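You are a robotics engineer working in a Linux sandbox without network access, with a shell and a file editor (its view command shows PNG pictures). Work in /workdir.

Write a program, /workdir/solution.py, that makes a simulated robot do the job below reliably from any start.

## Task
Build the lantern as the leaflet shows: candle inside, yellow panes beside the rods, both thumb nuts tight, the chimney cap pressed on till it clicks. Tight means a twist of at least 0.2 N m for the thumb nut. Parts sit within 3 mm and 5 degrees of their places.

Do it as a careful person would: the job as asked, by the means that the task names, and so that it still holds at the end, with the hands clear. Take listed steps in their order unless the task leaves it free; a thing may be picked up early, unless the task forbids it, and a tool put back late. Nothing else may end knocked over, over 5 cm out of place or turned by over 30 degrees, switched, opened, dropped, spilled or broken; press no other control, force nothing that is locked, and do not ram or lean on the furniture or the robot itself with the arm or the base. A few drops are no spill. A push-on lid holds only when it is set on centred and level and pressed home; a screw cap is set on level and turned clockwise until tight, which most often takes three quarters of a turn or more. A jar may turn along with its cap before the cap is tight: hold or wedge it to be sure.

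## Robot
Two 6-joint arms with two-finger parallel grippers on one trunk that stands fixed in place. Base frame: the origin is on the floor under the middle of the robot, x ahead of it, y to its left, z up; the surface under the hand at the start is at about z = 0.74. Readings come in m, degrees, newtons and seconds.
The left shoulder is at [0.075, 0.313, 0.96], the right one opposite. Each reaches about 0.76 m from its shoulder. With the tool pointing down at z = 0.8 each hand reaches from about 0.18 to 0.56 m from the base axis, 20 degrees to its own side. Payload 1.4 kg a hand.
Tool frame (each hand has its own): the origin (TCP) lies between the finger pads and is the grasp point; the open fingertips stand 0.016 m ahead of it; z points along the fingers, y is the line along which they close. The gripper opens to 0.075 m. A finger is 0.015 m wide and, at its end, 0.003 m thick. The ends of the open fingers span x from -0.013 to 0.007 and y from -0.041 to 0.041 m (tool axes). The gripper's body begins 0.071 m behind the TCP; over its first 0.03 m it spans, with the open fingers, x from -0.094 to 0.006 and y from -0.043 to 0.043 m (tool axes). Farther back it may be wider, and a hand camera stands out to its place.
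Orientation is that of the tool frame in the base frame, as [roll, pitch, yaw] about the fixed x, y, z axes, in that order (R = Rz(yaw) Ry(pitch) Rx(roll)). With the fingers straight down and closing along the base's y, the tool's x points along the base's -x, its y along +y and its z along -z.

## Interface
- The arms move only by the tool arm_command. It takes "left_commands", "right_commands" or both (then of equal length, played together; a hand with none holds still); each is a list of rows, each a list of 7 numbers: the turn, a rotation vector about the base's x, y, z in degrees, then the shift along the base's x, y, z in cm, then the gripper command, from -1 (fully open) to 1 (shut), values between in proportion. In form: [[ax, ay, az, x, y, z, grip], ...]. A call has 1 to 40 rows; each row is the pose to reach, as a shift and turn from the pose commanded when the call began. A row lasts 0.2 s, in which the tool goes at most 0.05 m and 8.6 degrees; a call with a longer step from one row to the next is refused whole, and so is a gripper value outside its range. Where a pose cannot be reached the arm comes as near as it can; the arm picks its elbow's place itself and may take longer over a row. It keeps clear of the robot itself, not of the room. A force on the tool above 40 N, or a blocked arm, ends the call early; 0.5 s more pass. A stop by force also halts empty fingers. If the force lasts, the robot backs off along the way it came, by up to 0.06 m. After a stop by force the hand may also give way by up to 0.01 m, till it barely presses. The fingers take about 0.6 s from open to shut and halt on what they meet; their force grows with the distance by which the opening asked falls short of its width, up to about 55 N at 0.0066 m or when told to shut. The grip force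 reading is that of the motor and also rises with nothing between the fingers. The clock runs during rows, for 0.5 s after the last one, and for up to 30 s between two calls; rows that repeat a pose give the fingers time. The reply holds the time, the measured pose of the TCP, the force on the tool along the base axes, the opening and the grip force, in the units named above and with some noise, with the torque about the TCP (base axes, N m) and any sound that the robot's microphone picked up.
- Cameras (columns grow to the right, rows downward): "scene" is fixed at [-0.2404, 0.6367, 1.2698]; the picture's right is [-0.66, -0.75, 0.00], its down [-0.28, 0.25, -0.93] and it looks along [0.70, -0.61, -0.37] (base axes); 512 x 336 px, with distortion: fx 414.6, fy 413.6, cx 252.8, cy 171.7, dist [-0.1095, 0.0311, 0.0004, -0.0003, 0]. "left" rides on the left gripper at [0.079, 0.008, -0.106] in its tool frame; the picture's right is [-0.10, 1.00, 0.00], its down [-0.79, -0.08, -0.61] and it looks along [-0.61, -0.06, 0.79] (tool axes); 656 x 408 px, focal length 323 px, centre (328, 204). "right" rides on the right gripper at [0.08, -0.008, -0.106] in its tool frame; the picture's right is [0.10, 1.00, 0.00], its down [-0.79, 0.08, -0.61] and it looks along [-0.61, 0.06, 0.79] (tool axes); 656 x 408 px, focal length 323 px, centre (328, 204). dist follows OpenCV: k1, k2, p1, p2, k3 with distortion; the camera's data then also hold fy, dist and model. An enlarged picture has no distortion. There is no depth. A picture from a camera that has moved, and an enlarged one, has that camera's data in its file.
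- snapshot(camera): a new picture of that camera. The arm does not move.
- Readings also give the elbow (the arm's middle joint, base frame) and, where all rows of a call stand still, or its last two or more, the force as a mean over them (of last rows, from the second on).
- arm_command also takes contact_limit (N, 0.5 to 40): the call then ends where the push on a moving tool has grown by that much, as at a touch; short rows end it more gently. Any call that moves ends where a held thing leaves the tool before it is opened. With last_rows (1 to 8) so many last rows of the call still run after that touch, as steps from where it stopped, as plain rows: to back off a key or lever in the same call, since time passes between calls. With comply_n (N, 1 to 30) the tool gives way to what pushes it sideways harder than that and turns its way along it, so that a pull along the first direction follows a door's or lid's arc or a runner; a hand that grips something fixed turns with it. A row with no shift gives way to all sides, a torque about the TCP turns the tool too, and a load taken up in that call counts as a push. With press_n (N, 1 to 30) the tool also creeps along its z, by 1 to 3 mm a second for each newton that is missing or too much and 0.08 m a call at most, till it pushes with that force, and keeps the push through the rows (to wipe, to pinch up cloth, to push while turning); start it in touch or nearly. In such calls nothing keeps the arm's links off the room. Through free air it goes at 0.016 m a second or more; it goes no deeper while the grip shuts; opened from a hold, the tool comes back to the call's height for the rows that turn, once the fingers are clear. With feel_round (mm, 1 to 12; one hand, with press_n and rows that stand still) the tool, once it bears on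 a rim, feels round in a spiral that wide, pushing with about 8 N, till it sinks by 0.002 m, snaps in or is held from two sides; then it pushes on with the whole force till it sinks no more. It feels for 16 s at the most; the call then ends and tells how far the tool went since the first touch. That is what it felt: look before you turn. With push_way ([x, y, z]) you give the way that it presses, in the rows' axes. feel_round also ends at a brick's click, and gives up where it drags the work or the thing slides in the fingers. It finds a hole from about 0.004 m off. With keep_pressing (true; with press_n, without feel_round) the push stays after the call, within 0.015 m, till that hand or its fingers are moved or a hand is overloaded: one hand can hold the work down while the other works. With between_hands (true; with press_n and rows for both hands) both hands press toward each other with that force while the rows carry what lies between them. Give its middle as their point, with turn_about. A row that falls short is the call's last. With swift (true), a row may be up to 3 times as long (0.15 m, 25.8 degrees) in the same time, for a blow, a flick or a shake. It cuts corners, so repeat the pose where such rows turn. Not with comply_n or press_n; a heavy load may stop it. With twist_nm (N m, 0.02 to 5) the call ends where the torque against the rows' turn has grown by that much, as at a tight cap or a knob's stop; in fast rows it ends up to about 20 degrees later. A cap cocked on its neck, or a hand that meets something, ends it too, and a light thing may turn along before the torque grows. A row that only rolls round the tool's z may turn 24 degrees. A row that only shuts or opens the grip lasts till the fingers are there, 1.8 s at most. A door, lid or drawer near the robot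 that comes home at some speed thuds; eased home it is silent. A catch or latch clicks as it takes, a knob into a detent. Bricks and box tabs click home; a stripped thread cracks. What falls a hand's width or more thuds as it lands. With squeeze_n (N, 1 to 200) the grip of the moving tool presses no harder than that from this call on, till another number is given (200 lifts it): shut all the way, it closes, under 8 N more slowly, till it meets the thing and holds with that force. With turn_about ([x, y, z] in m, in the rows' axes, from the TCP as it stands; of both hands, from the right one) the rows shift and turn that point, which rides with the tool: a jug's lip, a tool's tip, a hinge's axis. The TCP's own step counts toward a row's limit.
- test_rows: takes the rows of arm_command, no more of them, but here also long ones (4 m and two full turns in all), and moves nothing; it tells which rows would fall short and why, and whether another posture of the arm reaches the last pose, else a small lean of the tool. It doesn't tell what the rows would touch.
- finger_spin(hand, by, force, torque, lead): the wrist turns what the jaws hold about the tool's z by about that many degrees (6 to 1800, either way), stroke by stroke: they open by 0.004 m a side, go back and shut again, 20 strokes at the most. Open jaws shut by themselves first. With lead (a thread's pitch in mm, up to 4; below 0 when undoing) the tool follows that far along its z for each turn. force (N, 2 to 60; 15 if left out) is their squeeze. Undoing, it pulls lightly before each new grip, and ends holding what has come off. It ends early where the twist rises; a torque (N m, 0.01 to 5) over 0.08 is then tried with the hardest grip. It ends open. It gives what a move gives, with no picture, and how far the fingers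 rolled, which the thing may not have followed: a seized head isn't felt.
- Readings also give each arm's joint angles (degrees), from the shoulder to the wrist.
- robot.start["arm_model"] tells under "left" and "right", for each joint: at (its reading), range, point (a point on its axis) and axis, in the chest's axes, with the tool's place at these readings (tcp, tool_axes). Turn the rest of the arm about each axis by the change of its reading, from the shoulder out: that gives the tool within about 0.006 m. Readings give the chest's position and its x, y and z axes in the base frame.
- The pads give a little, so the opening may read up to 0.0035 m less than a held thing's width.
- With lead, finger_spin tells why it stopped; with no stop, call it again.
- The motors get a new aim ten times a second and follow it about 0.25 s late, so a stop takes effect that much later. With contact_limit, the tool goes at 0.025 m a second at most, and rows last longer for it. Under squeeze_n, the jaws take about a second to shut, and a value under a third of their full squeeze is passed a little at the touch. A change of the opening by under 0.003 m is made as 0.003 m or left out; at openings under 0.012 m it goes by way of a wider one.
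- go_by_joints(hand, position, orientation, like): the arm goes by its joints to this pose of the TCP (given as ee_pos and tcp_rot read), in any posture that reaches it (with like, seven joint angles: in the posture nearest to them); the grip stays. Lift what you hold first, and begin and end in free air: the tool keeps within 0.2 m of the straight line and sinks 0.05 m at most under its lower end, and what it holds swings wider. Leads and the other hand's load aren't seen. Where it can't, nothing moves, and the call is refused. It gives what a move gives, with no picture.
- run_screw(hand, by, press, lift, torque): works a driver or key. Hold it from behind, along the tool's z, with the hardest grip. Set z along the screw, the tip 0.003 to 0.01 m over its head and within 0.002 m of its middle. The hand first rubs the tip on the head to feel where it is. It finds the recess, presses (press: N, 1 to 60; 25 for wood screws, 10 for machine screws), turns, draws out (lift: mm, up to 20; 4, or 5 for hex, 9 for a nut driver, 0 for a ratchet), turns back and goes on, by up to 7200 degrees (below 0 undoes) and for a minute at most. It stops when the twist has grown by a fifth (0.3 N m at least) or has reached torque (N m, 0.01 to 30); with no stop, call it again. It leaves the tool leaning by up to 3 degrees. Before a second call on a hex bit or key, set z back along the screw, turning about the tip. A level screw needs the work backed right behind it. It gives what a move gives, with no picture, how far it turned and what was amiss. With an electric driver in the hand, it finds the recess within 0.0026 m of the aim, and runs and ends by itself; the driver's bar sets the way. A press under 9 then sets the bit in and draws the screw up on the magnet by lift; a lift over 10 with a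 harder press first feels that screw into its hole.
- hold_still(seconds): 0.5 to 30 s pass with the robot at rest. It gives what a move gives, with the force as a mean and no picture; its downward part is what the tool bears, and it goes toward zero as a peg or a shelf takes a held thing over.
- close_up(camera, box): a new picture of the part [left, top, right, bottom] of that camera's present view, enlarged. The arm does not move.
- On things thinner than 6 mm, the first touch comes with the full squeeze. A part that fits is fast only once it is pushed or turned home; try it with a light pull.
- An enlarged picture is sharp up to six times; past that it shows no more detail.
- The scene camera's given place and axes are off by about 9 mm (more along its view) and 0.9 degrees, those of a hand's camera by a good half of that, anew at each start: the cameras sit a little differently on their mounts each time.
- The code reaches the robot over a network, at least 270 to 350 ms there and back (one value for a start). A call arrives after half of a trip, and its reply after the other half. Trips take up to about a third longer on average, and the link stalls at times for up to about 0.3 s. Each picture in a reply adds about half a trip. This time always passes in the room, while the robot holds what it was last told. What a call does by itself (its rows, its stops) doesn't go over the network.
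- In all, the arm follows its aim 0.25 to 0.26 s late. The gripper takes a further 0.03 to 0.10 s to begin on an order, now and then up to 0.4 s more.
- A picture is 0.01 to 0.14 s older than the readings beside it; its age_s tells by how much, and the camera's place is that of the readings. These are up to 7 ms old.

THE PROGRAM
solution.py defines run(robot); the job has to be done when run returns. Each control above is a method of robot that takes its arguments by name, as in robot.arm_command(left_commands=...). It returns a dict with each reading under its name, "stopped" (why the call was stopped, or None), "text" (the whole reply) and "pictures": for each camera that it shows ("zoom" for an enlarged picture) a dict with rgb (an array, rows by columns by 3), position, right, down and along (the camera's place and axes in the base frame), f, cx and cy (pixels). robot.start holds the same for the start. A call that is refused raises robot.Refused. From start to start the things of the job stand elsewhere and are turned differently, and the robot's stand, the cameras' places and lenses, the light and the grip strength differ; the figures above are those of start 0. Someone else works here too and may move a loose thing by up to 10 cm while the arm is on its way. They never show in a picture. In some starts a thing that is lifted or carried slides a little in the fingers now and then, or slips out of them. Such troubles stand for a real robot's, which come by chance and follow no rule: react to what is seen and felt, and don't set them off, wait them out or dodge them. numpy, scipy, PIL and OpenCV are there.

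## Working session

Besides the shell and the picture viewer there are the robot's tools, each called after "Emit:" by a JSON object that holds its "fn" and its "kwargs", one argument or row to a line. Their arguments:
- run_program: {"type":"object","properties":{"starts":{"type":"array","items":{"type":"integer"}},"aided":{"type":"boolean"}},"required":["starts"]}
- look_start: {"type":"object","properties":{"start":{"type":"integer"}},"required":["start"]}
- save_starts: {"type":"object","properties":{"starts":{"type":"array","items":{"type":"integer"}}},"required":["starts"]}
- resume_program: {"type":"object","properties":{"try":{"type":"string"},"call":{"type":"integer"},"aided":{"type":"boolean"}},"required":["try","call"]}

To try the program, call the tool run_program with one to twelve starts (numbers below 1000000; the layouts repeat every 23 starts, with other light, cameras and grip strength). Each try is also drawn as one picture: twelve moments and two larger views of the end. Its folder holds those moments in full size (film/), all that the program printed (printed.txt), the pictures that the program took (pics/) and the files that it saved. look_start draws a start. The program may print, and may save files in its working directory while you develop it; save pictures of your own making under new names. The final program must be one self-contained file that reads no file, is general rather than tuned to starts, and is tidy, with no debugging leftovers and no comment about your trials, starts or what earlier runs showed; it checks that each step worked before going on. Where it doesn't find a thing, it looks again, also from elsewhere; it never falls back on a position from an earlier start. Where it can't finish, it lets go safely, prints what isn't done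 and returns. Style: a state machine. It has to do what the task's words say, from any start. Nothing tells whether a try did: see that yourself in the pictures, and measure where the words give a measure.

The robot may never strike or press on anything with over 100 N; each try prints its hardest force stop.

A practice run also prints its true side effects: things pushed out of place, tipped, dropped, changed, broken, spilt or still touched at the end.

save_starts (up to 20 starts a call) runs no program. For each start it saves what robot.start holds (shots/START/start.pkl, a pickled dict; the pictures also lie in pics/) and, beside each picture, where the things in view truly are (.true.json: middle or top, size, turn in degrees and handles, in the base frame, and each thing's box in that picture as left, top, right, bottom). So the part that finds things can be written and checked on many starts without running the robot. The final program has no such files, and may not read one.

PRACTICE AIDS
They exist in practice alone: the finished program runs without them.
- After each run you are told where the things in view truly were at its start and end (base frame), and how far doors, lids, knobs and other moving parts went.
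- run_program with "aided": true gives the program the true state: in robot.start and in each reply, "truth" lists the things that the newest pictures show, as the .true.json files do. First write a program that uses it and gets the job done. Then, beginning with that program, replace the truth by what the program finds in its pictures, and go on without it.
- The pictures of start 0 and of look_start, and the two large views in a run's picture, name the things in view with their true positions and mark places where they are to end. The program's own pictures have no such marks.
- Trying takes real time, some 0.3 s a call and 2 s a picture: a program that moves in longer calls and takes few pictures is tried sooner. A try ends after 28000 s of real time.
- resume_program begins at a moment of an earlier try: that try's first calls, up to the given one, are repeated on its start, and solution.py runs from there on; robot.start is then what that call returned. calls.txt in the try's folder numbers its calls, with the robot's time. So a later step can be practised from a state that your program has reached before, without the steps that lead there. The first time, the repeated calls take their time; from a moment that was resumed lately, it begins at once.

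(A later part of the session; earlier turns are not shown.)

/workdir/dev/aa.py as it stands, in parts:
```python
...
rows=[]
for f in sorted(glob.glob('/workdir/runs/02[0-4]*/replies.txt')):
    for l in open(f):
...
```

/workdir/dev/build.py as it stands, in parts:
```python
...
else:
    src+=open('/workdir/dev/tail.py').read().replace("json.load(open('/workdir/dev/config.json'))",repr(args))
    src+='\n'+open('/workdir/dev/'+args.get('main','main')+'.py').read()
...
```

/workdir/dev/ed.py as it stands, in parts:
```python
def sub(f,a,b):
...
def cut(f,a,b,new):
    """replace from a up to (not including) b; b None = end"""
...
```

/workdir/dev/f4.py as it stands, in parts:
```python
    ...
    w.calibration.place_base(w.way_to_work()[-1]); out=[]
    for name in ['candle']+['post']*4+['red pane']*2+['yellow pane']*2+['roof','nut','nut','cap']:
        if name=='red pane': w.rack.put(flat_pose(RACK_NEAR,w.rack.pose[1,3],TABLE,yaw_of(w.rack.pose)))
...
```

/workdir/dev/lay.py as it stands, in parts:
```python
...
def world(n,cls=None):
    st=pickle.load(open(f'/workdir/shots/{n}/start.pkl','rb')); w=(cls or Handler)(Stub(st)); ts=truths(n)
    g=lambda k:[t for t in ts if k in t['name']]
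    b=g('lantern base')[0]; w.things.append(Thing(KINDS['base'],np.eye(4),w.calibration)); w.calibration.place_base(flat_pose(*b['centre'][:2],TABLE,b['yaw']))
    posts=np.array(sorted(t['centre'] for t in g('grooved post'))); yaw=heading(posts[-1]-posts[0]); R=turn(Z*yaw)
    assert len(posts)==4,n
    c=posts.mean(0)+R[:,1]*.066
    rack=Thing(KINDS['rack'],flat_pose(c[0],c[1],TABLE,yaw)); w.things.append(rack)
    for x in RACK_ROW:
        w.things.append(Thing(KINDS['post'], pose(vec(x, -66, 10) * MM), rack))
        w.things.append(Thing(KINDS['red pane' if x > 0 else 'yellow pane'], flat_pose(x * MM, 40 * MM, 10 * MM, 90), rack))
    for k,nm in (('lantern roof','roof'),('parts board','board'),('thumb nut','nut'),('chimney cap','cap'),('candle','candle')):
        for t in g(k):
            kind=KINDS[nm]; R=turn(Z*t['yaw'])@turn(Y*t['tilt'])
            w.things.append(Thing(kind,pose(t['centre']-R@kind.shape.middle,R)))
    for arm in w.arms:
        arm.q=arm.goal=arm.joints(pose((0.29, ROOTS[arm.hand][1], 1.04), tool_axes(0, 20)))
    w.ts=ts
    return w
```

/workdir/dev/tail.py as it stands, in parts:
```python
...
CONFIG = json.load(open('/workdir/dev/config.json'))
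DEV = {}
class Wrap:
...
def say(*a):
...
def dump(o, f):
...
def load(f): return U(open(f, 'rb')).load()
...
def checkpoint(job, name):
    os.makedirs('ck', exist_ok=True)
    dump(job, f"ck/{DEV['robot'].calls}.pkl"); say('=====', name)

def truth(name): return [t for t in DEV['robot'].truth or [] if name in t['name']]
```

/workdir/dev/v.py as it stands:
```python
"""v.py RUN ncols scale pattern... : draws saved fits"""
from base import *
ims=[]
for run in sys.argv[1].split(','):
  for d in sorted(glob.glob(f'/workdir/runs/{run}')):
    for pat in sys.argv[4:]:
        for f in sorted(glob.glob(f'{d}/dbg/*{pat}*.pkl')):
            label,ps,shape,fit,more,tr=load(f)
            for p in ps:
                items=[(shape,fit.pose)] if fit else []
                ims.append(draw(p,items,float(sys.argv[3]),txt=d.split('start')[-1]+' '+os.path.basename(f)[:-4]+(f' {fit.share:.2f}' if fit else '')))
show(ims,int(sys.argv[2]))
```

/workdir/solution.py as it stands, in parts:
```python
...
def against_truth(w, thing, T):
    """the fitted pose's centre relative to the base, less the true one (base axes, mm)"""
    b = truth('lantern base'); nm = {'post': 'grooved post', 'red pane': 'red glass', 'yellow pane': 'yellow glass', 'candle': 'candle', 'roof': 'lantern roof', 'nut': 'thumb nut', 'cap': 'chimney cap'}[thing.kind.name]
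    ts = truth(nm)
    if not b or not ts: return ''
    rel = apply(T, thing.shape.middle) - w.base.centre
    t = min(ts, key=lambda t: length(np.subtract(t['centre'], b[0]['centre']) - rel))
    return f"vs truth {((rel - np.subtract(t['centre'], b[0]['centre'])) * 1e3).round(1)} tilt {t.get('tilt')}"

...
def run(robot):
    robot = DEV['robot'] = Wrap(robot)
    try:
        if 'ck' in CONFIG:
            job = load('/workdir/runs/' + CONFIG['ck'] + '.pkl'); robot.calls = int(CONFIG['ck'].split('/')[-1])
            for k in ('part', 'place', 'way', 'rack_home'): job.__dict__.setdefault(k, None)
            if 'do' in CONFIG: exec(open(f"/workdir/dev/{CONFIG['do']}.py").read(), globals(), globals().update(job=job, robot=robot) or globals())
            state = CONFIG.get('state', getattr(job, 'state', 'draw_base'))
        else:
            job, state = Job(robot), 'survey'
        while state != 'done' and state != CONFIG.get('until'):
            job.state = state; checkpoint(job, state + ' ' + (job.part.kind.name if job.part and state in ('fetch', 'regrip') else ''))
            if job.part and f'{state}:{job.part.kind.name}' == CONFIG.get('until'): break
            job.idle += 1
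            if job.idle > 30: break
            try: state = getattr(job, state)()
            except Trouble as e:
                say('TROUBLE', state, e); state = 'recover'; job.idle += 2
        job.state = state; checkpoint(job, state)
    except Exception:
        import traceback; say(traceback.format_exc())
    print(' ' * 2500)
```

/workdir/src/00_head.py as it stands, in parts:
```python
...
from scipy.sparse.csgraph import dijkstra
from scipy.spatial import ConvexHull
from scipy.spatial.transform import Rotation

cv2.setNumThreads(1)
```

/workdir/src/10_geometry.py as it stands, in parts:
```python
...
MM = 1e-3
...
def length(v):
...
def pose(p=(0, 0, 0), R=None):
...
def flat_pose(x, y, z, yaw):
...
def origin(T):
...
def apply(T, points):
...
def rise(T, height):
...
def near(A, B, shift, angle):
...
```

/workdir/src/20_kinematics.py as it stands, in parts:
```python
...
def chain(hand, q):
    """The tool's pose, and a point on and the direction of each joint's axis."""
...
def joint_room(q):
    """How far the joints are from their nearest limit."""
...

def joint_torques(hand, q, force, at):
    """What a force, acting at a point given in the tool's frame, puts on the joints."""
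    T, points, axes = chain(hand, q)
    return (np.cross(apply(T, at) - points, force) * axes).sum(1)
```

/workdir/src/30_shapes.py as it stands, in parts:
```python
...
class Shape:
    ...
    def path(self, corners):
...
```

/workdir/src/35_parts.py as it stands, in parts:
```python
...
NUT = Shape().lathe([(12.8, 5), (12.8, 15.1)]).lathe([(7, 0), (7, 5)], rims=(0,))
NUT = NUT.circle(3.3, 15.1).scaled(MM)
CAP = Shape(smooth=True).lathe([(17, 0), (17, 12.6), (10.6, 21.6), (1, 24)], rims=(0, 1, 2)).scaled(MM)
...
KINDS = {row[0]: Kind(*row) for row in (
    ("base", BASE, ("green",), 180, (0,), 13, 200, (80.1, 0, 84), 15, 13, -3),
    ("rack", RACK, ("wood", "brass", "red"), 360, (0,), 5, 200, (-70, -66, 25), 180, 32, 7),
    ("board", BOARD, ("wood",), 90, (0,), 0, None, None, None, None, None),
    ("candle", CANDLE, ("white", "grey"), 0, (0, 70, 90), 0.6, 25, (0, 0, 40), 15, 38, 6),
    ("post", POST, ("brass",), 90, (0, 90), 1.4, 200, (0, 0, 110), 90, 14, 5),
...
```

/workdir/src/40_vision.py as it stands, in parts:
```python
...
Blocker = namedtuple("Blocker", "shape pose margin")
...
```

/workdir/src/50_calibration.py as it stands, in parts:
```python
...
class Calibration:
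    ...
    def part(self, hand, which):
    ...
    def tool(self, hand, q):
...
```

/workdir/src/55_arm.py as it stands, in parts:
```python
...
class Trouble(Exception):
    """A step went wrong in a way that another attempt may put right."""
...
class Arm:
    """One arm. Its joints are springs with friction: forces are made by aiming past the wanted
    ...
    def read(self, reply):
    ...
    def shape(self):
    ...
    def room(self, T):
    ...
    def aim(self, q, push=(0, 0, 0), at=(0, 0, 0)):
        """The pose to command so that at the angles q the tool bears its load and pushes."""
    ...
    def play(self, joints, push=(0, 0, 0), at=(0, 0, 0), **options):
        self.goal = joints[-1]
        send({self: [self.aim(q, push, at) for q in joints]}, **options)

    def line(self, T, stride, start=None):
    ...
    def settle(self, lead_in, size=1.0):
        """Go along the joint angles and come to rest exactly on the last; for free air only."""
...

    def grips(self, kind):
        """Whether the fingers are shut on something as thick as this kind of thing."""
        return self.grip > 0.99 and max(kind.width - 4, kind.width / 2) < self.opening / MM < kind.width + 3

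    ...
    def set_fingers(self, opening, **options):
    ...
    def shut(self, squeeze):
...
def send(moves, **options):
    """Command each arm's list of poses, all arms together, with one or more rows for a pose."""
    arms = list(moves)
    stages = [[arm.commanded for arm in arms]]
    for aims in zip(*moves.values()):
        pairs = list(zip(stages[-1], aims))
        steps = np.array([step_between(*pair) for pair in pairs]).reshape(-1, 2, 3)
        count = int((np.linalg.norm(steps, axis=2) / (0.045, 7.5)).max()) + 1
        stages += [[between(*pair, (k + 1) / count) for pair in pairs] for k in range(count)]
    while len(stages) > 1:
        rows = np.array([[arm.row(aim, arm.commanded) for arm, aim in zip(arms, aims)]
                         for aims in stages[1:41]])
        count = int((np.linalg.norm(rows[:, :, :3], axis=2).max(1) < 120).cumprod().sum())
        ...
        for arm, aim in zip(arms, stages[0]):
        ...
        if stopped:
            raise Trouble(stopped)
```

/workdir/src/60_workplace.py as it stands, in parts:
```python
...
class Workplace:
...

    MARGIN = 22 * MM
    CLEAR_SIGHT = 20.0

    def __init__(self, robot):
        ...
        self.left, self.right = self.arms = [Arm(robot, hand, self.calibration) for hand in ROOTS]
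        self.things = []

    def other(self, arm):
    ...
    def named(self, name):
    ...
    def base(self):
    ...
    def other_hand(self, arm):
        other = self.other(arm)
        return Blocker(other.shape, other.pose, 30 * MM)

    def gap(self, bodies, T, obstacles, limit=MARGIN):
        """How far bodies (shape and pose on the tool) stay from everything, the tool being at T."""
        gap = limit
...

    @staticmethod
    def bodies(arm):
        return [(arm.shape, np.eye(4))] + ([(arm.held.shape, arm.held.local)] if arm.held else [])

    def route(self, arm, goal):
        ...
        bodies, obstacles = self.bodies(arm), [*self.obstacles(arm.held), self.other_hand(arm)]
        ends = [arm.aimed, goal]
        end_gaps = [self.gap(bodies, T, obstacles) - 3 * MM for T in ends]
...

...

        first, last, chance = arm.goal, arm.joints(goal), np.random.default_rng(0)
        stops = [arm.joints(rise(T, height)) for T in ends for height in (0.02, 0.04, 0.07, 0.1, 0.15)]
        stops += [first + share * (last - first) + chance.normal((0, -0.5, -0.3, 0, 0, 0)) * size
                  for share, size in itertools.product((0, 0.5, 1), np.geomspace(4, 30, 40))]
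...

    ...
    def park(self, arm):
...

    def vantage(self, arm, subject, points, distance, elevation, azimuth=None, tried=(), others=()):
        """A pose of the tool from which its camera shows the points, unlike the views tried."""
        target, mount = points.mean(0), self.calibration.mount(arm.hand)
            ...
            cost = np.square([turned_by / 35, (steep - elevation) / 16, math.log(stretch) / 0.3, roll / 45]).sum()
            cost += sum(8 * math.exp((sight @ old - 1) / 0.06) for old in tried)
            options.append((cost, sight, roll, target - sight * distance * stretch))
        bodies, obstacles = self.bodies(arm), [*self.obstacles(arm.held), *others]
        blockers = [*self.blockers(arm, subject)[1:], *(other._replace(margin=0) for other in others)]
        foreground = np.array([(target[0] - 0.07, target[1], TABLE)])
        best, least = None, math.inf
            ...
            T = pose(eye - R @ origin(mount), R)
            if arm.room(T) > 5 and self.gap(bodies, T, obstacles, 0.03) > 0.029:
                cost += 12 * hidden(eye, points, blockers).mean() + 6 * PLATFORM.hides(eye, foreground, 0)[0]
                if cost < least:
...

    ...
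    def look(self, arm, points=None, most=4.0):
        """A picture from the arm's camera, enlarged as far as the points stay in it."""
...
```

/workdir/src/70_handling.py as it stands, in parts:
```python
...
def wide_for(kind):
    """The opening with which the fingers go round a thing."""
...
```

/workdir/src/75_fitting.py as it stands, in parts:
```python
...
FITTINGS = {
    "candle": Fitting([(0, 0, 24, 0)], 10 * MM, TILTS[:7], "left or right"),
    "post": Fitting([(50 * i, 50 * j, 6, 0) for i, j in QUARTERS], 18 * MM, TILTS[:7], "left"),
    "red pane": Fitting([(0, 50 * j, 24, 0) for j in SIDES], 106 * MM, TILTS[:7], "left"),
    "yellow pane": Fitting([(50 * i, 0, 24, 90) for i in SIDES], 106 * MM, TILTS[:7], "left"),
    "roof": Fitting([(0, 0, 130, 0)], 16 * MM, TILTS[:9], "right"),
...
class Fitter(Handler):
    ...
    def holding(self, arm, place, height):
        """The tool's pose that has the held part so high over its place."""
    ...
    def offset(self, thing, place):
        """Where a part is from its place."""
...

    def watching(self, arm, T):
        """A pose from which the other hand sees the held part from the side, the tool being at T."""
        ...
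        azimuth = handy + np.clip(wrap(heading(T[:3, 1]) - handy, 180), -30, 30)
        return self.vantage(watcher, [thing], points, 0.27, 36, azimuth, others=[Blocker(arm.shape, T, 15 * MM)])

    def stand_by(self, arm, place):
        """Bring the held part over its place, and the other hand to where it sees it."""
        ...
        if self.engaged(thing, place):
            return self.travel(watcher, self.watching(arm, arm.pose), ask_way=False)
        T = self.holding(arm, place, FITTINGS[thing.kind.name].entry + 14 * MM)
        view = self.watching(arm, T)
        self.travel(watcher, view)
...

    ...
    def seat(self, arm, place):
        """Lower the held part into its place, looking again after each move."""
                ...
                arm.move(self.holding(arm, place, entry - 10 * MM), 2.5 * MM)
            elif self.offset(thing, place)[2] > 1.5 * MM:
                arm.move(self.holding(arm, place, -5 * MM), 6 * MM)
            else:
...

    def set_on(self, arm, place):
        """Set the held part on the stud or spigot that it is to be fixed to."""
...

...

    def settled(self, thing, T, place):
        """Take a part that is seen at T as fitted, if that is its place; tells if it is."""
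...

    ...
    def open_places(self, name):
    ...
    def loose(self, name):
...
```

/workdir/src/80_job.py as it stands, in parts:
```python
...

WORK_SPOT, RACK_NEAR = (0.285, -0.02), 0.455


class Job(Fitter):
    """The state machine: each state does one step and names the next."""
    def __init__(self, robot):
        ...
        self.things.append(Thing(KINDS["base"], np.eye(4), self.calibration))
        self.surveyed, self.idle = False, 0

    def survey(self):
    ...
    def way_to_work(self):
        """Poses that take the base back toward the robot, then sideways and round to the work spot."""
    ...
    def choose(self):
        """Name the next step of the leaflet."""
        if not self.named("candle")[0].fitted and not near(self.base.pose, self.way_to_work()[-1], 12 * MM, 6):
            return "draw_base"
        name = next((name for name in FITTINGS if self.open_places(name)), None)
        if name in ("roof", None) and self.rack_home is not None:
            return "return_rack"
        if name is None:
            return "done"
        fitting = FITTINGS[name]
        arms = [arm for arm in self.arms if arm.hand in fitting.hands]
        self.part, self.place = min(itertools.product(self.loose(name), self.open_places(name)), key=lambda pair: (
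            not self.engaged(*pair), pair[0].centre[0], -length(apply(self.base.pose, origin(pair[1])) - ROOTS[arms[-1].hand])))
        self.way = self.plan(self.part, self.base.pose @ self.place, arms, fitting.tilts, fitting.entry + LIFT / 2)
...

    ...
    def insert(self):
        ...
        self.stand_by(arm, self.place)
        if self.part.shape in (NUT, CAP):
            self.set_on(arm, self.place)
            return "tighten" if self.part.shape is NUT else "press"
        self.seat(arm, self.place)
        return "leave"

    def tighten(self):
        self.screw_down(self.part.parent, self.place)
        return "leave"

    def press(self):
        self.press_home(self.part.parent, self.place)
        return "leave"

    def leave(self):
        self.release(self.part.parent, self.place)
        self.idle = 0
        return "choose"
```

```bash
cd /workdir && cat dev/ed.py && cat > /tmp/e1.py <<'E'
import sys; sys.path.insert(0,'/workdir/dev')
from ed import *
# --- limbs
sub('20','''def joint_torques(''','''def limbs(hand, q):
    """Points along the forearm, the wrist and the gripper's body."""
    T, points, _ = chain(hand, q)
    knots = np.vstack([points[2:5], apply(T, (-0.044, 0, -0.08))])
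    return np.linspace(knots[:-1], knots[1:], 7).reshape(-1, 3)


def joint_torques(''')
sub('00','from scipy.spatial import ConvexHull\n','from scipy.spatial import ConvexHull\nfrom scipy.spatial.distance import cdist\n')
sub('55','''        send({self: [self.aim(q, push, at) for q in joints]}, **options)
''','''        return send({self: [self.aim(q, push, at) for q in joints]}, **options)
''')
sub('55','''    def grips(self, kind):''','''    def relax(self):
        """Stop pushing on whatever the tool touches."""
        self.play([self.q] * 2)

    def twist(self, joints, push, torque):
        """Go along the joint angles; tells if what is held has resisted with that torque."""
        try:
            self.play(joints, push, twist_nm=torque)
        except Trouble as stop:
            say("twist stop", stop)  #DBG
            if not any(word in str(stop) for word in ("twist", "torque")):
                raise
            return True
        return False

    def grips(self, kind):''')
sub('55','''    """Command each arm's list of poses, all arms together, with one or more rows for a pose."""
    arms = list(moves)
''','''    """Command each arm's list of poses, all arms together; gives the last reply."""
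    arms = list(moves)
''')
sub('55','''            raise Trouble(stopped)
''','''            raise Trouble(stopped)
    return reply
''')
sub('60','''    MARGIN = 22 * MM
''','''    MARGIN, LIMBS_APART = 22 * MM, 140 * MM
''')
sub('60','''        self.things = []
''','''        self.things, self.setbacks, self.chance = [], 0, np.random.default_rng(0)
''')
sub('60','''    @staticmethod
    def bodies(arm):''','''    def elbow_room(self, arm, q, beside):
        """How far an arm at the angles q stays from the other arm at the angles beside."""
        return cdist(limbs(arm.hand, q), limbs(self.other(arm).hand, beside)).min() - self.LIMBS_APART

    @staticmethod
    def bodies(arm):''')
cut('60','''        ends = [arm.aimed, goal]''','''        stops = [arm.joints(rise''','''        first, last, ends = arm.goal, arm.joints(goal), [arm.aimed, goal]

        def clearance(q, T):
            return min(self.gap(bodies, T, obstacles), self.elbow_room(arm, q, self.other(arm).q))

        end_gaps = [clearance(q, T) - 3 * MM for q, T in zip((first, last), ends)]
        if end_gaps[1] < -3 * MM:
            return None
        lowest = min(T[2, 3] for T in ends) - 5 * MM

        def free(q):
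            T = self.calibration.tool(arm.hand, q)
            needed = min(self.MARGIN, *(gap + 0.15 * length(origin(T) - origin(end))
                                        for gap, end in zip(end_gaps, ends)))
            return T[2, 3] > lowest and T[0, 3] < 0.72 and clearance(q, T) > needed - 0.1 * MM

''')
sub('60','+ chance.normal(','+ self.chance.normal(')
sub('60','''tried=(), others=()):
        """A pose of the tool from which its camera shows the points, unlike the views tried."""''','''tried=(), beside=()):
        """A pose of the tool from which its camera shows the points, unlike the views tried and
        clear of the other hand at the poses beside. After setbacks the choice varies."""''')
sub('60','''for old in tried)
''','''for old in tried)
            cost += self.chance.random() * min(2 * self.setbacks, 6)
''')
cut('60','''        bodies, obstacles = self.bodies(arm), [*self.obstacles(arm.held), *others]''','''        foreground =''','''        other = self.other(arm)
        bodies = self.bodies(arm)
        obstacles = [*self.obstacles(arm.held), *(Blocker(other.shape, T, 15 * MM) for T in beside)]
        blockers = [*self.blockers(arm, subject)[1:], *(Blocker(other.shape, T, 0) for T in beside[:1])]
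''')
sub('60','''            if arm.room(T) > 5 and self.gap(bodies, T, obstacles, 0.03) > 0.029:
''','''            q = arm.joints(T)
            if (joint_room(q) > 5 and self.gap(bodies, T, obstacles, 0.03) > 0.029
                    and all(self.elbow_room(arm, q, other.joints(P)) > 0.03 for P in beside)):
''')
sub('75','''        return self.vantage(watcher, [thing], points, 0.27, 36, azimuth, others=[Blocker(arm.shape, T, 15 * MM)])
''','''        return self.vantage(watcher, [thing], points, 0.27, 36, azimuth, beside=[T, self.holding(arm, place, 0)])
''')
sub('75','def watching(self, arm, T):','def watching(self, arm, place, T):')
sub('75','self.watching(arm, arm.pose)','self.watching(arm, place, arm.pose)')
sub('75','self.watching(arm, T)','self.watching(arm, place, T)')
sub('75','''            elif self.offset(thing, place)[2] > 1.5 * MM:
''','''            elif self.offset(thing, place)[2] > 1.5 * MM and thing.shape not in (NUT, CAP):
''')
cut('75','    def set_on(','    def settled(','''    def stroke(self, arm, place):
        """The longest run of joint angles by which the hand can turn a nut clockwise."""
        nut, G = self.base.pose @ place, grips(KINDS["nut"], (0,))[0][1][0]
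        joints = [arm.joints(rise(nut, 2 * MM) @ flat_pose(0, 0, 0, -yaw) @ G) for yaw in range(0, 720, 6)]
        runs = itertools.groupby(joints, key=lambda q: joint_room(q) > 4)
        return max((list(run) for possible, run in runs if possible), key=len)

    def regrasp(self, arm, stroke, squeeze):
        """Open the fingers, go back along a stroke and shut them on the nut again."""
        kind, here = arm.held.kind, np.argmin([abs(q[5] - arm.q[5]) for q in stroke])
        arm.relax()
        arm.set_fingers(wide_for(kind))
        arm.settle(stroke[here::-1], Arm.GENTLY)
        arm.shut(squeeze)
        if not arm.grips(kind):
            raise Trouble("the fingers missed the nut")

    def screw_down(self, arm, place):
        """Run the nut down with a light grip, then turn it tight slowly with the hardest."""
        stroke = self.stroke(arm, place)
        for _ in range(4000 // (6 * len(stroke))):
            self.regrasp(arm, stroke, 12)
            z0 = arm.pose[2, 3]  #DBG
            resists = arm.twist(stroke, -2 * Z, 0.12)
            say("stroke", len(stroke), resists, arm.opening, z0, arm.pose, (arm.q - arm.goal).round(2).tolist(), arm.q.round(1).tolist(), self.robot.last[arm.hand + "_moment"])  #DBG
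            self.look(arm); say([(t["centre"], t["yaw"], t["foot_top_z"]) for t in truth("nut") if t["centre"][2] > 0.8])  #DBG
            if resists:
                self.regrasp(arm, stroke, 200)
                slowly = np.linspace(stroke[:8], stroke[1:9], 6, endpoint=False, axis=1).reshape(-1, 6)
                tight = arm.twist(slowly, -2 * Z, 0.3)
                say("tighten", tight, arm.q[5] - stroke[0][5], arm.opening, arm.pose, self.robot.last[arm.hand + "_moment"])  #DBG
                self.look(arm); say([(t["centre"], t["yaw"], t["foot_top_z"]) for t in truth("nut") if t["centre"][2] > 0.8])  #DBG
                if tight:
                    return
        raise Trouble("the nut does not get tight")

    def press_home(self, arm):
        """Press the cap straight down, harder and harder till it clicks."""
        q = arm.q
        for force in range(6, 40, 4):
            reply = arm.play([q] * 3, -Z * force)
            say("press", force, arm.pose, (arm.q - q).round(2).tolist(), [l for l in reply["text"].splitlines() if "left_" not in l and "right_" not in l and "chest" not in l], reply[arm.hand + "_force"])  #DBG
            if "click" in reply["text"]:
                return
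        raise Trouble("the cap does not click")

''')
sub('80','''        self.surveyed, self.idle = False, 0
''','''        self.surveyed, self.steps = False, 0

    def work(self, state):
        while state != "done":
            if checkpoint(self, state): break  #DBG
            self.steps += 1
            try:
                state = getattr(self, state)() if self.steps < PATIENCE else self.give_up()
            except (Trouble, self.robot.Refused) as trouble:
                say("TROUBLE", state, trouble)  #DBG
                print(f"{state}: {trouble}")
                state, self.setbacks = "recover", self.setbacks + 1
''')
sub('80','''WORK_SPOT, RACK_NEAR = (0.285, -0.02), 0.455
''','''WORK_SPOT, RACK_NEAR = (0.285, -0.02), 0.455
PATIENCE = 40  # steps in which no part gets fitted
''')
sub('80','''        if not self.named("candle")[0].fitted and not near(self.base.pose, self.way_to_work()[-1], 12 * MM, 6):
            return "draw_base"
        name = next((name for name in FITTINGS if self.open_places(name)), None)
        if name in ("roof", None) and self.rack_home is not None:
            return "return_rack"
        if name is None:
            return "done"
''','''        name = next((name for name in FITTINGS if self.open_places(name)), None)
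        leeway = 3 if any(thing.fitted for thing in self.things) else 1
        if self.loose("roof") and not near(self.base.pose, self.way_to_work()[-1], 12 * MM * leeway, 6 * leeway):
            return "draw_base"
        if name in ("roof", None) and self.rack_home is not None:
            return "return_rack"
        if name is None:
            return "withdraw"
''')
cut('80','''        if self.part.shape in (NUT, CAP):
            self.set_on''','''    def leave(self):''','''        self.seat(arm, self.place)
        return {"nut": "tighten", "cap": "press"}.get(self.part.kind.name, "leave")

    def tighten(self):
        arm = self.part.parent
        self.park(self.other(arm))
        self.screw_down(arm, self.place)
        arm.relax()
        self.stand_by(arm, self.place)
        return "leave"

    def press(self):
        self.press_home(self.part.parent)
        return "leave"

''')
sub('80','''        self.idle = 0
        return "choose"
''','''        self.steps = self.setbacks = 0
        return "choose"

    def withdraw(self):
        for arm in self.arms:
            self.park(arm)
        return "done"

    def give_up(self):
        """Put down what the hands hold, draw them back and tell what is not done."""
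        self.way = None
        for step in (self.recover, self.withdraw):
            try:
                step()
            except (Trouble, self.robot.Refused) as trouble:
                print(f"give_up: {trouble}")
        print("Not done:", ", ".join(name for name in FITTINGS for _ in self.open_places(name)))
        return "done"


def run(robot):
    Job(robot).work("survey")
''')
E
python3 /tmp/e1.py && cat > dev/main.py <<'E'
def against_truth(w, thing, T):
    """the fitted pose's centre relative to the base, less the true one (base axes, mm)"""
    b = truth('lantern base'); nm = {'post': 'grooved post', 'red pane': 'red glass', 'yellow pane': 'yellow glass', 'candle': 'candle', 'roof': 'lantern roof', 'nut': 'thumb nut', 'cap': 'chimney cap'}[thing.kind.name]
    ts = truth(nm)
    if not b or not ts: return ''
    rel = apply(T, thing.shape.middle) - w.base.centre
    t = min(ts, key=lambda t: length(np.subtract(t['centre'], b[0]['centre']) - rel))
    return f"vs truth {((rel - np.subtract(t['centre'], b[0]['centre'])) * 1e3).round(1)} tilt {t.get('tilt')}"

def checkpoint(job, state):
    os.makedirs('ck', exist_ok=True); job.state = state
    dump(job, f"ck/{DEV['robot'].calls}.pkl"); say('=====', state, job.part.kind.name if job.part and state in ('fetch', 'regrip') else '')
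    return CONFIG.get('until') in (state, f'{state}:{job.part and job.part.kind.name}') or job.setbacks > int(CONFIG.get('setbacks', 99)) or os.path.exists('/workdir/STOP')

def run(robot):
    robot = DEV['robot'] = Wrap(robot)
    for k in CONFIG.get('skip', '').split(','): FITTINGS.pop(k.replace('_', ' '), None)
    try:
        if 'ck' in CONFIG:
            job = load('/workdir/runs/' + CONFIG['ck'] + '.pkl'); robot.calls = int(CONFIG['ck'].split('/')[-1])
            if 'do' in CONFIG: exec(open(f"/workdir/dev/{CONFIG['do']}.py").read(), globals(), globals().update(job=job, robot=robot) or globals())
            state = CONFIG.get('state', job.state)
        else:
            job, state = Job(robot), 'survey'
        job.work(state)
        say('END')
    except Exception:
        import traceback; say(traceback.format_exc())
    print(' ' * 2500)
E
cat dev/f4.py dev/lay.py; python3 dev/build.py skip=candle,post,red_pane,yellow_pane setbacks=3
```

```text
def sub(f,a,b):
    f='/workdir/'+f if '/' in f else __import__('glob').glob(f'/workdir/src/{f}*')[0]
    s=open(f).read(); assert s.count(a)==1,(f,s.count(a),a); open(f,'w').write(s.replace(a,b))
def cut(f,a,b,new):
    """replace from a up to (not including) b; b None = end"""
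    f=__import__('glob').glob(f'/workdir/src/{f}*')[0]
    s=open(f).read(); assert s.count(a)==1,(f,s.count(a),a); i=s.index(a); j=len(s) if b is None else s.index(b,i+1)
    open(f,'w').write(s[:i]+new+s[j:])
from lay import *
for n in map(int,sys.argv[1:]):
    w=world(n,Job); t0=time.time(); w.things.pop(0)
    w.calibration.place_base(w.way_to_work()[-1]); out=[]
    for name in ['candle']+['post']*4+['red pane']*2+['yellow pane']*2+['roof','nut','nut','cap']:
        if name=='red pane': w.rack.put(flat_pose(RACK_NEAR,w.rack.pose[1,3],TABLE,yaw_of(w.rack.pose)))
        f=FITTINGS[name]; arms=[a for a in w.arms if a.hand in f.hands]
        place=max(w.open_places(name), key=lambda T: length(apply(w.base.pose, origin(T)) - ROOTS[arms[-1].hand]))
        thing=sorted(w.loose(name), key=lambda thing: thing.centre[0])[0]
        p=w.plan(thing,w.base.pose@place,arms,f.tilts,f.entry+LIFT/2)
        if p:
            arm=p.arm; arm.q=arm.goal=arm.joints(rise(thing.pose@p.grip,LIFT)); arm.opening=thing.kind.width*MM
            thing.parent,thing.local,arm.held=arm,inverse(p.grip),thing; pl=inverse(w.base.pose)@p.end
            T=w.holding(arm,pl,f.entry+.014); t1=time.time()
            try:
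                V=w.watching(arm,T); o=w.other(arm); eye=origin(V@w.calibration.mount(o.hand)); s=origin(T@thing.local)-eye
                r0=w.route(arm,T); o.q=o.goal=o.joints(V); r=w.route(arm,T); q0=arm.q; arm.q=arm.goal=arm.joints(T); o.q=o.goal=o.joints(pose((0.29, ROOTS[o.hand][1], 1.04), tool_axes(0, 20))); r2=w.route(o,V); o.q=o.goal=o.joints(V); g=w.gap(w.bodies(arm),T,[w.other_hand(arm)],0.05)
                print(n,name,arm.hand,f"own {heading(-T[:3,0]):.0f} view az {heading(s):.0f} el {90-angle_between(s,-Z):.0f} d {length(s):.2f} q",o.q.round(0),'routes',r0 and len(r0),r and len(r),r2 and len(r2),f'gap {g*1e3:.0f}',f"{time.time()-t1:.1f}s")
            except Trouble as e: print(n,name,e)
            arm.held=None
            for a in w.arms: a.q=a.goal=a.joints(pose((0.29, ROOTS[a.hand][1], 1.04), tool_axes(0, 20)))
        thing.parent,thing.local,thing.fitted=w.base,place,True
"""layouts from the true files, as a Handler with a stub robot"""
from base import *
class Stub:
    def __init__(s,st): s.start=st; s.calls=0
def truths(n):
    out=[]
    for f in sorted(glob.glob(f'/workdir/shots/{n}/pics/*.true.json')):
        for t in json.load(open(f))['things']:
            if not any(t['name']==o['name'] and length(np.subtract(t['centre'],o['centre']))<0.004 for o in out): out.append(t)
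    return out
def world(n,cls=None):
    st=pickle.load(open(f'/workdir/shots/{n}/start.pkl','rb')); w=(cls or Handler)(Stub(st)); ts=truths(n)
    g=lambda k:[t for t in ts if k in t['name']]
    b=g('lantern base')[0]; w.things.append(Thing(KINDS['base'],np.eye(4),w.calibration)); w.calibration.place_base(flat_pose(*b['centre'][:2],TABLE,b['yaw']))
    posts=np.array(sorted(t['centre'] for t in g('grooved post'))); yaw=heading(posts[-1]-posts[0]); R=turn(Z*yaw)
    assert len(posts)==4,n
    c=posts.mean(0)+R[:,1]*.066
    rack=Thing(KINDS['rack'],flat_pose(c[0],c[1],TABLE,yaw)); w.things.append(rack)
    for x in RACK_ROW:
        w.things.append(Thing(KINDS['post'], pose(vec(x, -66, 10) * MM), rack))
        w.things.append(Thing(KINDS['red pane' if x > 0 else 'yellow pane'], flat_pose(x * MM, 40 * MM, 10 * MM, 90), rack))
    for k,nm in (('lantern roof','roof'),('parts board','board'),('thumb nut','nut'),('chimney cap','cap'),('candle','candle')):
        for t in g(k):
            kind=KINDS[nm]; R=turn(Z*t['yaw'])@turn(Y*t['tilt'])
            w.things.append(Thing(kind,pose(t['centre']-R@kind.shape.middle,R)))
    for arm in w.arms:
        arm.q=arm.goal=arm.joints(pose((0.29, ROOTS[arm.hand][1], 1.04), tool_axes(0, 20)))
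    w.ts=ts
    return w
2327 lines
```

```bash
cd /workdir && sed -i 's/w.watching(arm,T)/w.watching(arm,pl,T)/' dev/f4.py && (cd dev; timeout 280 python3 f4.py 0 > ../tmp/f0.txt 2>&1 & timeout 280 python3 f4.py 2 > ../tmp/f2.txt 2>&1; wait); cat tmp/f0.txt tmp/f2.txt | cut -c1-170
```

```text
0 candle right own 18 view az -72 el 31 d 0.33 q [-18. -10. 134.  38. -42. -18.] routes 7 7 8 gap 24 1.5s
0 post left own -12 view az 78 el 31 d 0.33 q [ -5.  10. 116.  64.  44.  57.] routes 16 16 9 gap 24 1.4s
0 post left own -12 view az 93 el 31 d 0.33 q [ 20. -12. 141.  23.  37.  93.] routes 13 13 14 gap 31 1.2s
0 post left own -102 view az 81 el 31 d 0.33 q [ -0.  -9. 135.  63.  44.  56.] routes 26 28 8 gap 21 10.8s
0 post left own -102 view az 66 el 47 d 0.40 q [ 36. -17. 118.  61.  24.  -5.] routes 23 22 11 gap 36 8.5s
0 red pane left own -102 view az 5 el 23 d 0.33 q [ 86.  -7. 112.  65. -46. -76.] routes 23 24 27 gap 48 4.3s
0 red pane left own -102 view az 66 el 32 d 0.32 q [  1. -19. 130.  68.  56.   5.] routes 22 22 11 gap 15 5.3s
0 yellow pane left own -12 view az 62 el 31 d 0.28 q [ -5.  -7. 127.  63.  56.  10.] routes 28 27 10 gap 21 7.0s
0 yellow pane left own -12 view az 77 el 31 d 0.33 q [ 18.  -4. 107.  65.  44.  25.] routes 19 18 8 gap 23 2.4s
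0 roof right own -12 view az -100 el 23 d 0.33 q [-13.  -0. 103.  75. -49. -86.] routes 18 19 13 gap 50 2.8s
0 nut right own -42 view az -85 el 23 d 0.33 q [  5. -12. 113.  80. -48. -90.] routes 19 15 13 gap 21 3.8s
0 nut right own 48 view az -87 el 23 d 0.33 q [-36. -18. 120.  43. -36. -40.] routes 16 15 11 gap 22 5.7s
2 candle right own 18 view az -72 el 31 d 0.33 q [-19. -10. 134.  38. -42. -17.] routes 13 13 8 gap 24 1.6s
2 post left own -12 view az 78 el 31 d 0.33 q [ -5.  10. 116.  64.  44.  57.] routes 13 13 9 gap 24 1.4s
2 post left own -12 view az 93 el 31 d 0.33 q [ 19. -12. 141.  23.  37.  93.] routes 11 12 14 gap 38 1.2s
2 post left own -102 view az 81 el 31 d 0.33 q [ -0.  -9. 135.  63.  44.  56.] routes 27 25 8 gap 21 8.0s
2 post left own -102 view az 66 el 47 d 0.40 q [ 36. -17. 118.  61.  24.  -5.] routes 23 25 11 gap 36 9.6s
2 red pane left own -102 view az 7 el 23 d 0.33 q [ 86.  -9. 114.  65. -46. -76.] routes 16 16 27 gap 49 2.3s
2 red pane left own -102 view az 67 el 31 d 0.33 q [ -3. -18. 129.  72.  56.  11.] routes 20 19 11 gap 24 4.3s
2 yellow pane left own -12 view az 79 el 24 d 0.27 q [ -6.  17. 110.  81.  59.  42.] routes 21 21 10 gap 38 3.6s
2 yellow pane left own -12 view az 79 el 31 d 0.33 q [ 30. -19. 116.  54.  29.  40.] routes 18 18 9 gap 32 4.2s
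2 roof right own 78 view az -25 el 31 d 0.33 q [-84. -14. 107.  64.  33.  53.] routes 19 20 28 gap 35 4.4s
2 nut right own -42 view az -85 el 23 d 0.33 q [  5. -12. 113.  80. -48. -90.] routes 16 16 13 gap 21 3.5s
2 nut right own 48 view az -87 el 23 d 0.33 q [-36. -18. 120.  43. -36. -39.] routes 16 16 11 gap 22 6.1s
2 cap right own -42 view az -85 el 24 d 0.33 q [-17. -19. 108.  69. -44. -59.] routes 19 19 9 gap 20 3.5s
```

```bash
cd /workdir && python3 - <<'E'
import sys; sys.path.insert(0,'/workdir/dev')
from ed import *
sub('60','''        bodies = self.bodies(arm)
''','''        bodies, postures = self.bodies(arm), [other.joints(T) for T in beside]
''')
sub('60','''            if (joint_room(q) > 5 and self.gap(bodies, T, obstacles, 0.03) > 0.029
                    and all(self.elbow_room(arm, q, other.joints(P)) > 0.03 for P in beside)):
''','''            if (joint_room(q) > 5 and all(self.elbow_room(arm, q, posture) > 0.03 for posture in postures)
                    and self.gap(bodies, T, obstacles, 0.03) > 0.029):
''')
E
python3 dev/build.py skip=candle,post,red_pane,yellow_pane setbacks=3
```

```text
2327 lines
```

Emit:
{"fn": "run_program", "kwargs": {
  "starts": [2,0],
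  "aided": true
}}

```text
start 2: the program ran to its end; ended at 319 s after 127 calls; force stops 0; side effects: lamp roof is still touched; picture: runs/025_start2/film.png
truly, at the start (base frame, m): lantern base middle [0.494, 0.018, 0.813], turned -111.0 degrees; grooved post middle [0.603, 0.204, 0.812], turned -81.0 degrees; grooved post middle [0.557, 0.197, 0.812], turned -81.0 degrees; grooved post middle [0.512, 0.189, 0.812], turned -81.0 degrees; grooved post middle [0.466, 0.182, 0.812], turned -81.0 degrees; red glass pane middle [0.584, 0.308, 0.802], turned -81.0 degrees; red glass pane middle [0.539, 0.301, 0.802], turned -81.0 degrees; yellow glass pane middle [0.497, 0.294, 0.802], turned -81.0 degrees; yellow glass pane middle [0.451, 0.287, 0.802], turned -81.0 degrees; pillar candle middle [0.415, -0.225, 0.77], turned 141.0 degrees; lantern roof middle [0.646, -0.326, 0.781], turned 176.0 degrees; thumb nut middle [0.501, -0.243, 0.757], turned 38.0 degrees; thumb nut middle [0.485, -0.287, 0.757], turned 90.0 degrees; chimney cap middle [0.494, -0.414, 0.752], turned 11.0 degrees; teal t-shirt middle [0.503, 0.539, 0.772], its own corners (two of the hem, then the upper outer ends) [[0.424, 0.535, 0.741], [0.496, 0.543, 0.741], [0.552, 0.441, 0.741], [0.448, 0.616, 0.741]], the middle of its top edge [0.587, 0.517, 0.745], 20% lying open; square parts board middle [0.56, -0.26, 0.745], turned -90.0 degrees
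truly, at the end (base frame, m): lantern base middle [0.278, -0.021, 0.813], turned -104.0 degrees; grooved post middle [0.603, 0.204, 0.812], turned -81.0 degrees; grooved post middle [0.557, 0.197, 0.812], turned -81.0 degrees; grooved post middle [0.512, 0.189, 0.812], turned -81.0 degrees; grooved post middle [0.466, 0.182, 0.812], turned -81.0 degrees; red glass pane middle [0.584, 0.308, 0.802], turned -81.0 degrees; red glass pane middle [0.539, 0.301, 0.802], turned -81.0 degrees; yellow glass pane middle [0.497, 0.294, 0.802], turned -81.0 degrees; yellow glass pane middle [0.451, 0.287, 0.802], turned -81.0 degrees; pillar candle middle [0.415, -0.225, 0.77], turned 141.0 degrees; lantern roof middle [0.277, -0.027, 0.92], turned -101.0 degrees; thumb nut middle [0.501, -0.243, 0.757], turned 38.0 degrees; thumb nut middle [0.485, -0.287, 0.757], turned 90.0 degrees; chimney cap middle [0.494, -0.414, 0.752], turned 11.0 degrees; square parts board middle [0.56, -0.26, 0.745], turned -90.0 degrees; pane stand middle [0.524, 0.258, 0.757], turned -81.0 degrees

start 0: the program ran to its end; ended at 352 s after 148 calls; force stops 0; side effects: lamp roof is still touched; picture: runs/025_start0/film.png
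truly, at the start (base frame, m): lantern base middle [0.486, 0.076, 0.813], turned -106.0 degrees; grooved post middle [0.591, 0.258, 0.812], turned -90.0 degrees; grooved post middle [0.545, 0.258, 0.812], turned -90.0 degrees; grooved post middle [0.499, 0.258, 0.812], turned -90.0 degrees; grooved post middle [0.453, 0.258, 0.812], turned -90.0 degrees; red glass pane middle [0.589, 0.364, 0.802], turned -90.0 degrees; red glass pane middle [0.543, 0.364, 0.802], turned -90.0 degrees; yellow glass pane middle [0.5, 0.364, 0.802], turned -90.0 degrees; yellow glass pane middle [0.454, 0.364, 0.802], turned -90.0 degrees; pillar candle middle [0.371, -0.104, 0.77], turned -67.0 degrees; lantern roof middle [0.603, -0.239, 0.781], turned -95.0 degrees; thumb nut middle [0.39, -0.193, 0.747], turned 150.0 degrees; thumb nut middle [0.491, -0.257, 0.757], turned 85.0 degrees; chimney cap middle [0.479, -0.353, 0.757], turned 7.0 degrees; teal t-shirt middle [0.503, 0.589, 0.772], its own corners (two of the hem, then the upper outer ends) [[0.424, 0.585, 0.741], [0.496, 0.593, 0.741], [0.552, 0.491, 0.741], [0.448, 0.666, 0.741]], the middle of its top edge [0.587, 0.567, 0.745], 20% lying open; square parts board middle [0.568, -0.236, 0.745], turned -95.0 degrees
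truly, at the end (base frame, m): lantern base middle [0.282, -0.02, 0.813], turned -102.0 degrees; grooved post middle [0.591, 0.258, 0.812], turned -90.0 degrees; grooved post middle [0.545, 0.258, 0.812], turned -90.0 degrees; grooved post middle [0.499, 0.258, 0.812], turned -90.0 degrees; grooved post middle [0.453, 0.258, 0.812], turned -90.0 degrees; red glass pane middle [0.589, 0.364, 0.802], turned -90.0 degrees; red glass pane middle [0.543, 0.364, 0.802], turned -90.0 degrees; yellow glass pane middle [0.5, 0.364, 0.802], turned -90.0 degrees; yellow glass pane middle [0.454, 0.364, 0.802], turned -90.0 degrees; pillar candle middle [0.371, -0.104, 0.77], turned -67.0 degrees; lantern roof middle [0.28, -0.021, 0.93], turned -100.0 degrees; thumb nut middle [0.39, -0.193, 0.747], turned 150.0 degrees; thumb nut middle [0.491, -0.257, 0.757], turned 85.0 degrees; chimney cap middle [0.479, -0.353, 0.757], turned 7.0 degrees; pane stand middle [0.522, 0.324, 0.757], turned -90.0 degrees; square parts board middle [0.568, -0.236, 0.745], turned -95.0 degrees
```

```bash
cd /workdir; W=230 ./s 025 'fetch roof'
```

```text
## /workdir/runs/025_start0
77 t178 ===== fetch roof
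79 t187 refresh roof share 0.93 n 561 [[604.5 -242.5 751.7] yaw 85.1 lean 0.2] [-2.81 4.17 -0.89 0.29 0.08 -0.03]
82 t195 shut 0.02 [1.71 0.09 -0.6 0.1 0.26 0.02]
87 t207 anchor share 0.00 n 0 [[282.7 -19.3 740. ] yaw 77.7 lean 0.0] [0. 0. 0. 0. 0. 0.] 
87 t207 TROUBLE insert the base is not where it was
87 t207 ===== recover 
88 t211 ===== find 
90 t213 large base none
92 t217 large base none
94 t222 large base none
96 t228 large base none
98 t235 large base none
100 t240 large base share 0.94 n 299 [[281.7 -19.9 739.8] yaw 77.7 lean 0.2]
102 t244 ===== find 
106 t252 anchor share 0.00 n 0 [[282. -19.7 740. ] yaw 77.9 lean 0.0] [0. 0. 0. 0. 0. 0.] 
106 t252 observe roof share 0.97 n 1080 [[279.4 -22.4 896.5] yaw 78.3 lean 1.2] [-0.54 -0.61 -3.47 -1.36 0.04 0.63] vs truth [1. -0.2 0.5] tilt 1 
107 t258 poised [-0.10 -0.53 -0.85 ]
108 t260 lowered [-0.05 1.39 15.31] [0.07, -0.83, -1.05, 1.15, 0.1, 0.22]
110 t260 anchor share 0.00 n 0 [[282. -19.7 740. ] yaw 77.9 lean 0.0] [0. 0. 0. 0. 0. 0.] 
110 t260 TROUBLE insert the base is not where it was
110 t260 ===== recover 
111 t264 ===== find 
113 t267 large base none
115 t269 large base none
117 t276 large base none
119 t283 large base none
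121 t290 large base none
123 t295 large base share 0.94 n 297 [[281.8 -19.5 739.8] yaw 77.7 lean 0.1]
125 t299 ===== find 
129 t306 anchor share 0.00 n 0 [[282. -20. 740.] yaw 77.8 lean 0.0] [0. 0. 0. 0. 0. 0.] 
129 t306 observe roof share 0.95 n 1081 [[280.4 -19.9 897.2] yaw 81.2 lean 1.2] [0.48 0.29 -2.79 -1.22 0.02 3.37] vs truth [0.8 0.2 1.2] tilt 1 
130 t312 poised [0.08 0.16 -0.20]
131 t314 lowered [0.55 0.12 5.39] [0.01, 0.49, -0.5, 0.37, -0.12, -0.1]
132 t314 anchor share 0.68 n 14 [[282.8 -19.5 739.6] yaw 77.9 lean 0.1] [0.68 -0.61 -0.38 0.03 0.04 0.05] 
133 t314 TROUBLE insert the base is not where it was
133 t314 ===== recover 
134 t319 ===== find 
136 t322 large base none
138 t324 large base none
140 t330 large base none
142 t337 large base share 0.98 n 108 [[283.3 -18.2 740. ] yaw 78.5 lean 0.0]
144 t343 ===== find 
148 t351 anchor share 0.00 n 0 [[282. -19.7 740. ] yaw 78.0 lean 0.0] [0. 0. 0. 0. 0. 0.] 
148 t351 TROUBLE insert the base is not where it was
148 t351 ===== recover 
148 t351 END
## /workdir/runs/025_start2
72 t172 ===== fetch roof
74 t180 refresh roof share 0.90 n 572 [[651.8 -323.7 749.4] yaw -3.4 lean 0.2] [-6.3 -0.7 -2.57 -0.01 0.49 0.09]
77 t188 shut 0.02 [-4.06 -0.38 -1.35 0.01 -0.7 0.06]
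81 t200 anchor share 0.74 n 268 [[282. -21.1 740.1] yaw 76.4 lean 0.2] [0.01 -0.42 0.07 0.03 -0.23 -0.01] 
82 t200 anchor share 0.00 n 0 [[281.6 -21. 740. ] yaw 76.4 lean 0.0] [0. 0. 0. 0. 0. 0.] 
82 t200 TROUBLE insert the base is not where it was
82 t200 ===== recover 
83 t206 ===== find 
85 t210 large base none
87 t212 large base none
89 t220 large base none
91 t228 large base share 0.99 n 166 [[280. -19.2 741.5] yaw 76.7 lean 0.1]
93 t233 ===== find 
96 t241 anchor share 0.71 n 312 [[281.8 -21.3 740.2] yaw 76.4 lean 0.2] [-1.3 0.68 0.18 -0.04 -0.17 -0.2 ] 
97 t241 anchor share 0.00 n 0 [[282.8 -20.2 740. ] yaw 76.6 lean 0.0] [0. 0. 0. 0. 0. 0.] 
97 t241 TROUBLE insert the base is not where it was
97 t241 ===== recover 
98 t246 ===== find 
100 t250 large base none
102 t252 large base none
104 t259 large base none
106 t266 large base share 0.98 n 174 [[280.3 -19. 741.4] yaw 76.7 lean 0.3]
108 t271 ===== find 
111 t280 anchor share 0.74 n 260 [[282. -21.2 740.2] yaw 76.4 lean 0.2] [-0.86 0.43 0.19 -0.01 -0.19 -0.19] 
112 t280 anchor share 0.00 n 0 [[282.7 -20.4 740. ] yaw 76.6 lean 0.0] [0. 0. 0. 0. 0. 0.] 
112 t280 TROUBLE insert the base is not where it was
112 t280 ===== recover 
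113 t285 ===== find 
115 t289 large base none
117 t291 large base none
119 t298 large base none
121 t305 large base share 0.99 n 181 [[279.3 -18.5 741.6] yaw 76.5 lean 0.3]
123 t309 ===== find 
126 t316 anchor share 0.74 n 255 [[282.1 -21. 740. ] yaw 76.5 lean 0.2] [-0.81 0.24 0.01 -0.01 -0.19 -0.29] 
127 t316 anchor share 0.00 n 0 [[282.5 -20.3 740. ] yaw 76.7 lean 0.0] [0. 0. 0. 0. 0. 0.] 
127 t316 TROUBLE insert the base is not where it was
127 t316 ===== recover 
127 t316 END
```

```bash
cd /workdir && grep -n 'anchor' runs/025_start0/trace.txt | sed -n '9,40p' | cut -c1-150; python3 dev/v.py '025_start2,025_start0' 2 1 081_anchor 096_anchor 086_anchor 109_anchor 132_anchor 147_anchor
```

```text
28:50 t116 anchor share 0.96 n 723 [[489.7  76.8 740.4] yaw 73.9 lean 0.2] [-0.05 -0.19  0.39  0.15  0.03 -0.04] 
29:52 t126 anchor share 0.97 n 547 [[488.7  77.7 740.8] yaw 73.9 lean 0.2] [ 0.55  1.1   0.84  0.04 -0.19  0.01] 
47:77 t178 anchor share 0.94 n 738 [[285.6 -18.4 739.5] yaw 77.7 lean 0.2] [ 2.25 -3.31 -0.55  0.01 -0.21 -0.33] 
54:86 t207 anchor share 0.92 n 37 [[283.6 -18.2 739.5] yaw 77.9 lean 0.1] [ 1.3  -0.65 -0.5  -0.12 -0.01  0.17] 
55:87 t207 anchor share 0.00 n 0 [[282.7 -19.3 740. ] yaw 77.7 lean 0.0] [0. 0. 0. 0. 0. 0.] 
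65:102 t244 anchor share 0.98 n 613 [[281.6 -19.5 739.5] yaw 77.6 lean 0.1] [ 0.16  0.05 -0.48  0.03 -0.06 -0.09] 
68:105 t252 anchor share 0.92 n 98 [[283.8 -18.4 739.5] yaw 78.1 lean 0.5] [ 1.95 -1.63 -0.47 -0.28 -0.42  0.5 ] 
69:106 t252 anchor share 0.00 n 0 [[282.  -19.7 740. ] yaw 77.9 lean 0.0] [0. 0. 0. 0. 0. 0.] 
73:109 t260 anchor share 0.88 n 16 [[282.6 -19.6 739.9] yaw 77.9 lean 0.1] [ 0.24 -0.61 -0.07  0.04 -0.06 -0.04] 
74:110 t260 anchor share 0.00 n 0 [[282.  -19.7 740. ] yaw 77.9 lean 0.0] [0. 0. 0. 0. 0. 0.] 
84:125 t299 anchor share 0.91 n 541 [[280.9 -19.7 739.6] yaw 77.6 lean 0.1] [-0.49  0.75 -0.42  0.14 -0.02 -0.09] 
87:128 t306 anchor share 0.92 n 99 [[283.3 -18.8 739.8] yaw 78.0 lean 0.4] [ 1.52 -1.48 -0.21 -0.07 -0.36  0.39] 
88:129 t306 anchor share 0.00 n 0 [[282. -20. 740.] yaw 77.8 lean 0.0] [0. 0. 0. 0. 0. 0.] 
92:132 t314 anchor share 0.68 n 14 [[282.8 -19.5 739.6] yaw 77.9 lean 0.1] [ 0.68 -0.61 -0.38  0.03  0.04  0.05] 
93:133 t314 anchor share 0.83 n 28 [[283.7 -18.9 740. ] yaw 77.9 lean 0.1] [ 1.47 -1.4  -0.04 -0.03 -0.09  0.02] 
101:144 t343 anchor share 0.96 n 690 [[282.6 -19.2 739.9] yaw 78.0 lean 0.2] [-1.07  0.54 -0.09 -0.13 -0.14 -0.45] 
104:147 t351 anchor share 0.93 n 40 [[282.7 -19.2 740. ] yaw 78.2 lean 0.0] [ 0.6  -0.61 -0.01 -0.   -0.03  0.12] 
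105:148 t351 anchor share 0.00 n 0 [[282.  -19.7 740. ] yaw 78.0 lean 0.0] [0. 0. 0. 0. 0. 0.] 
```

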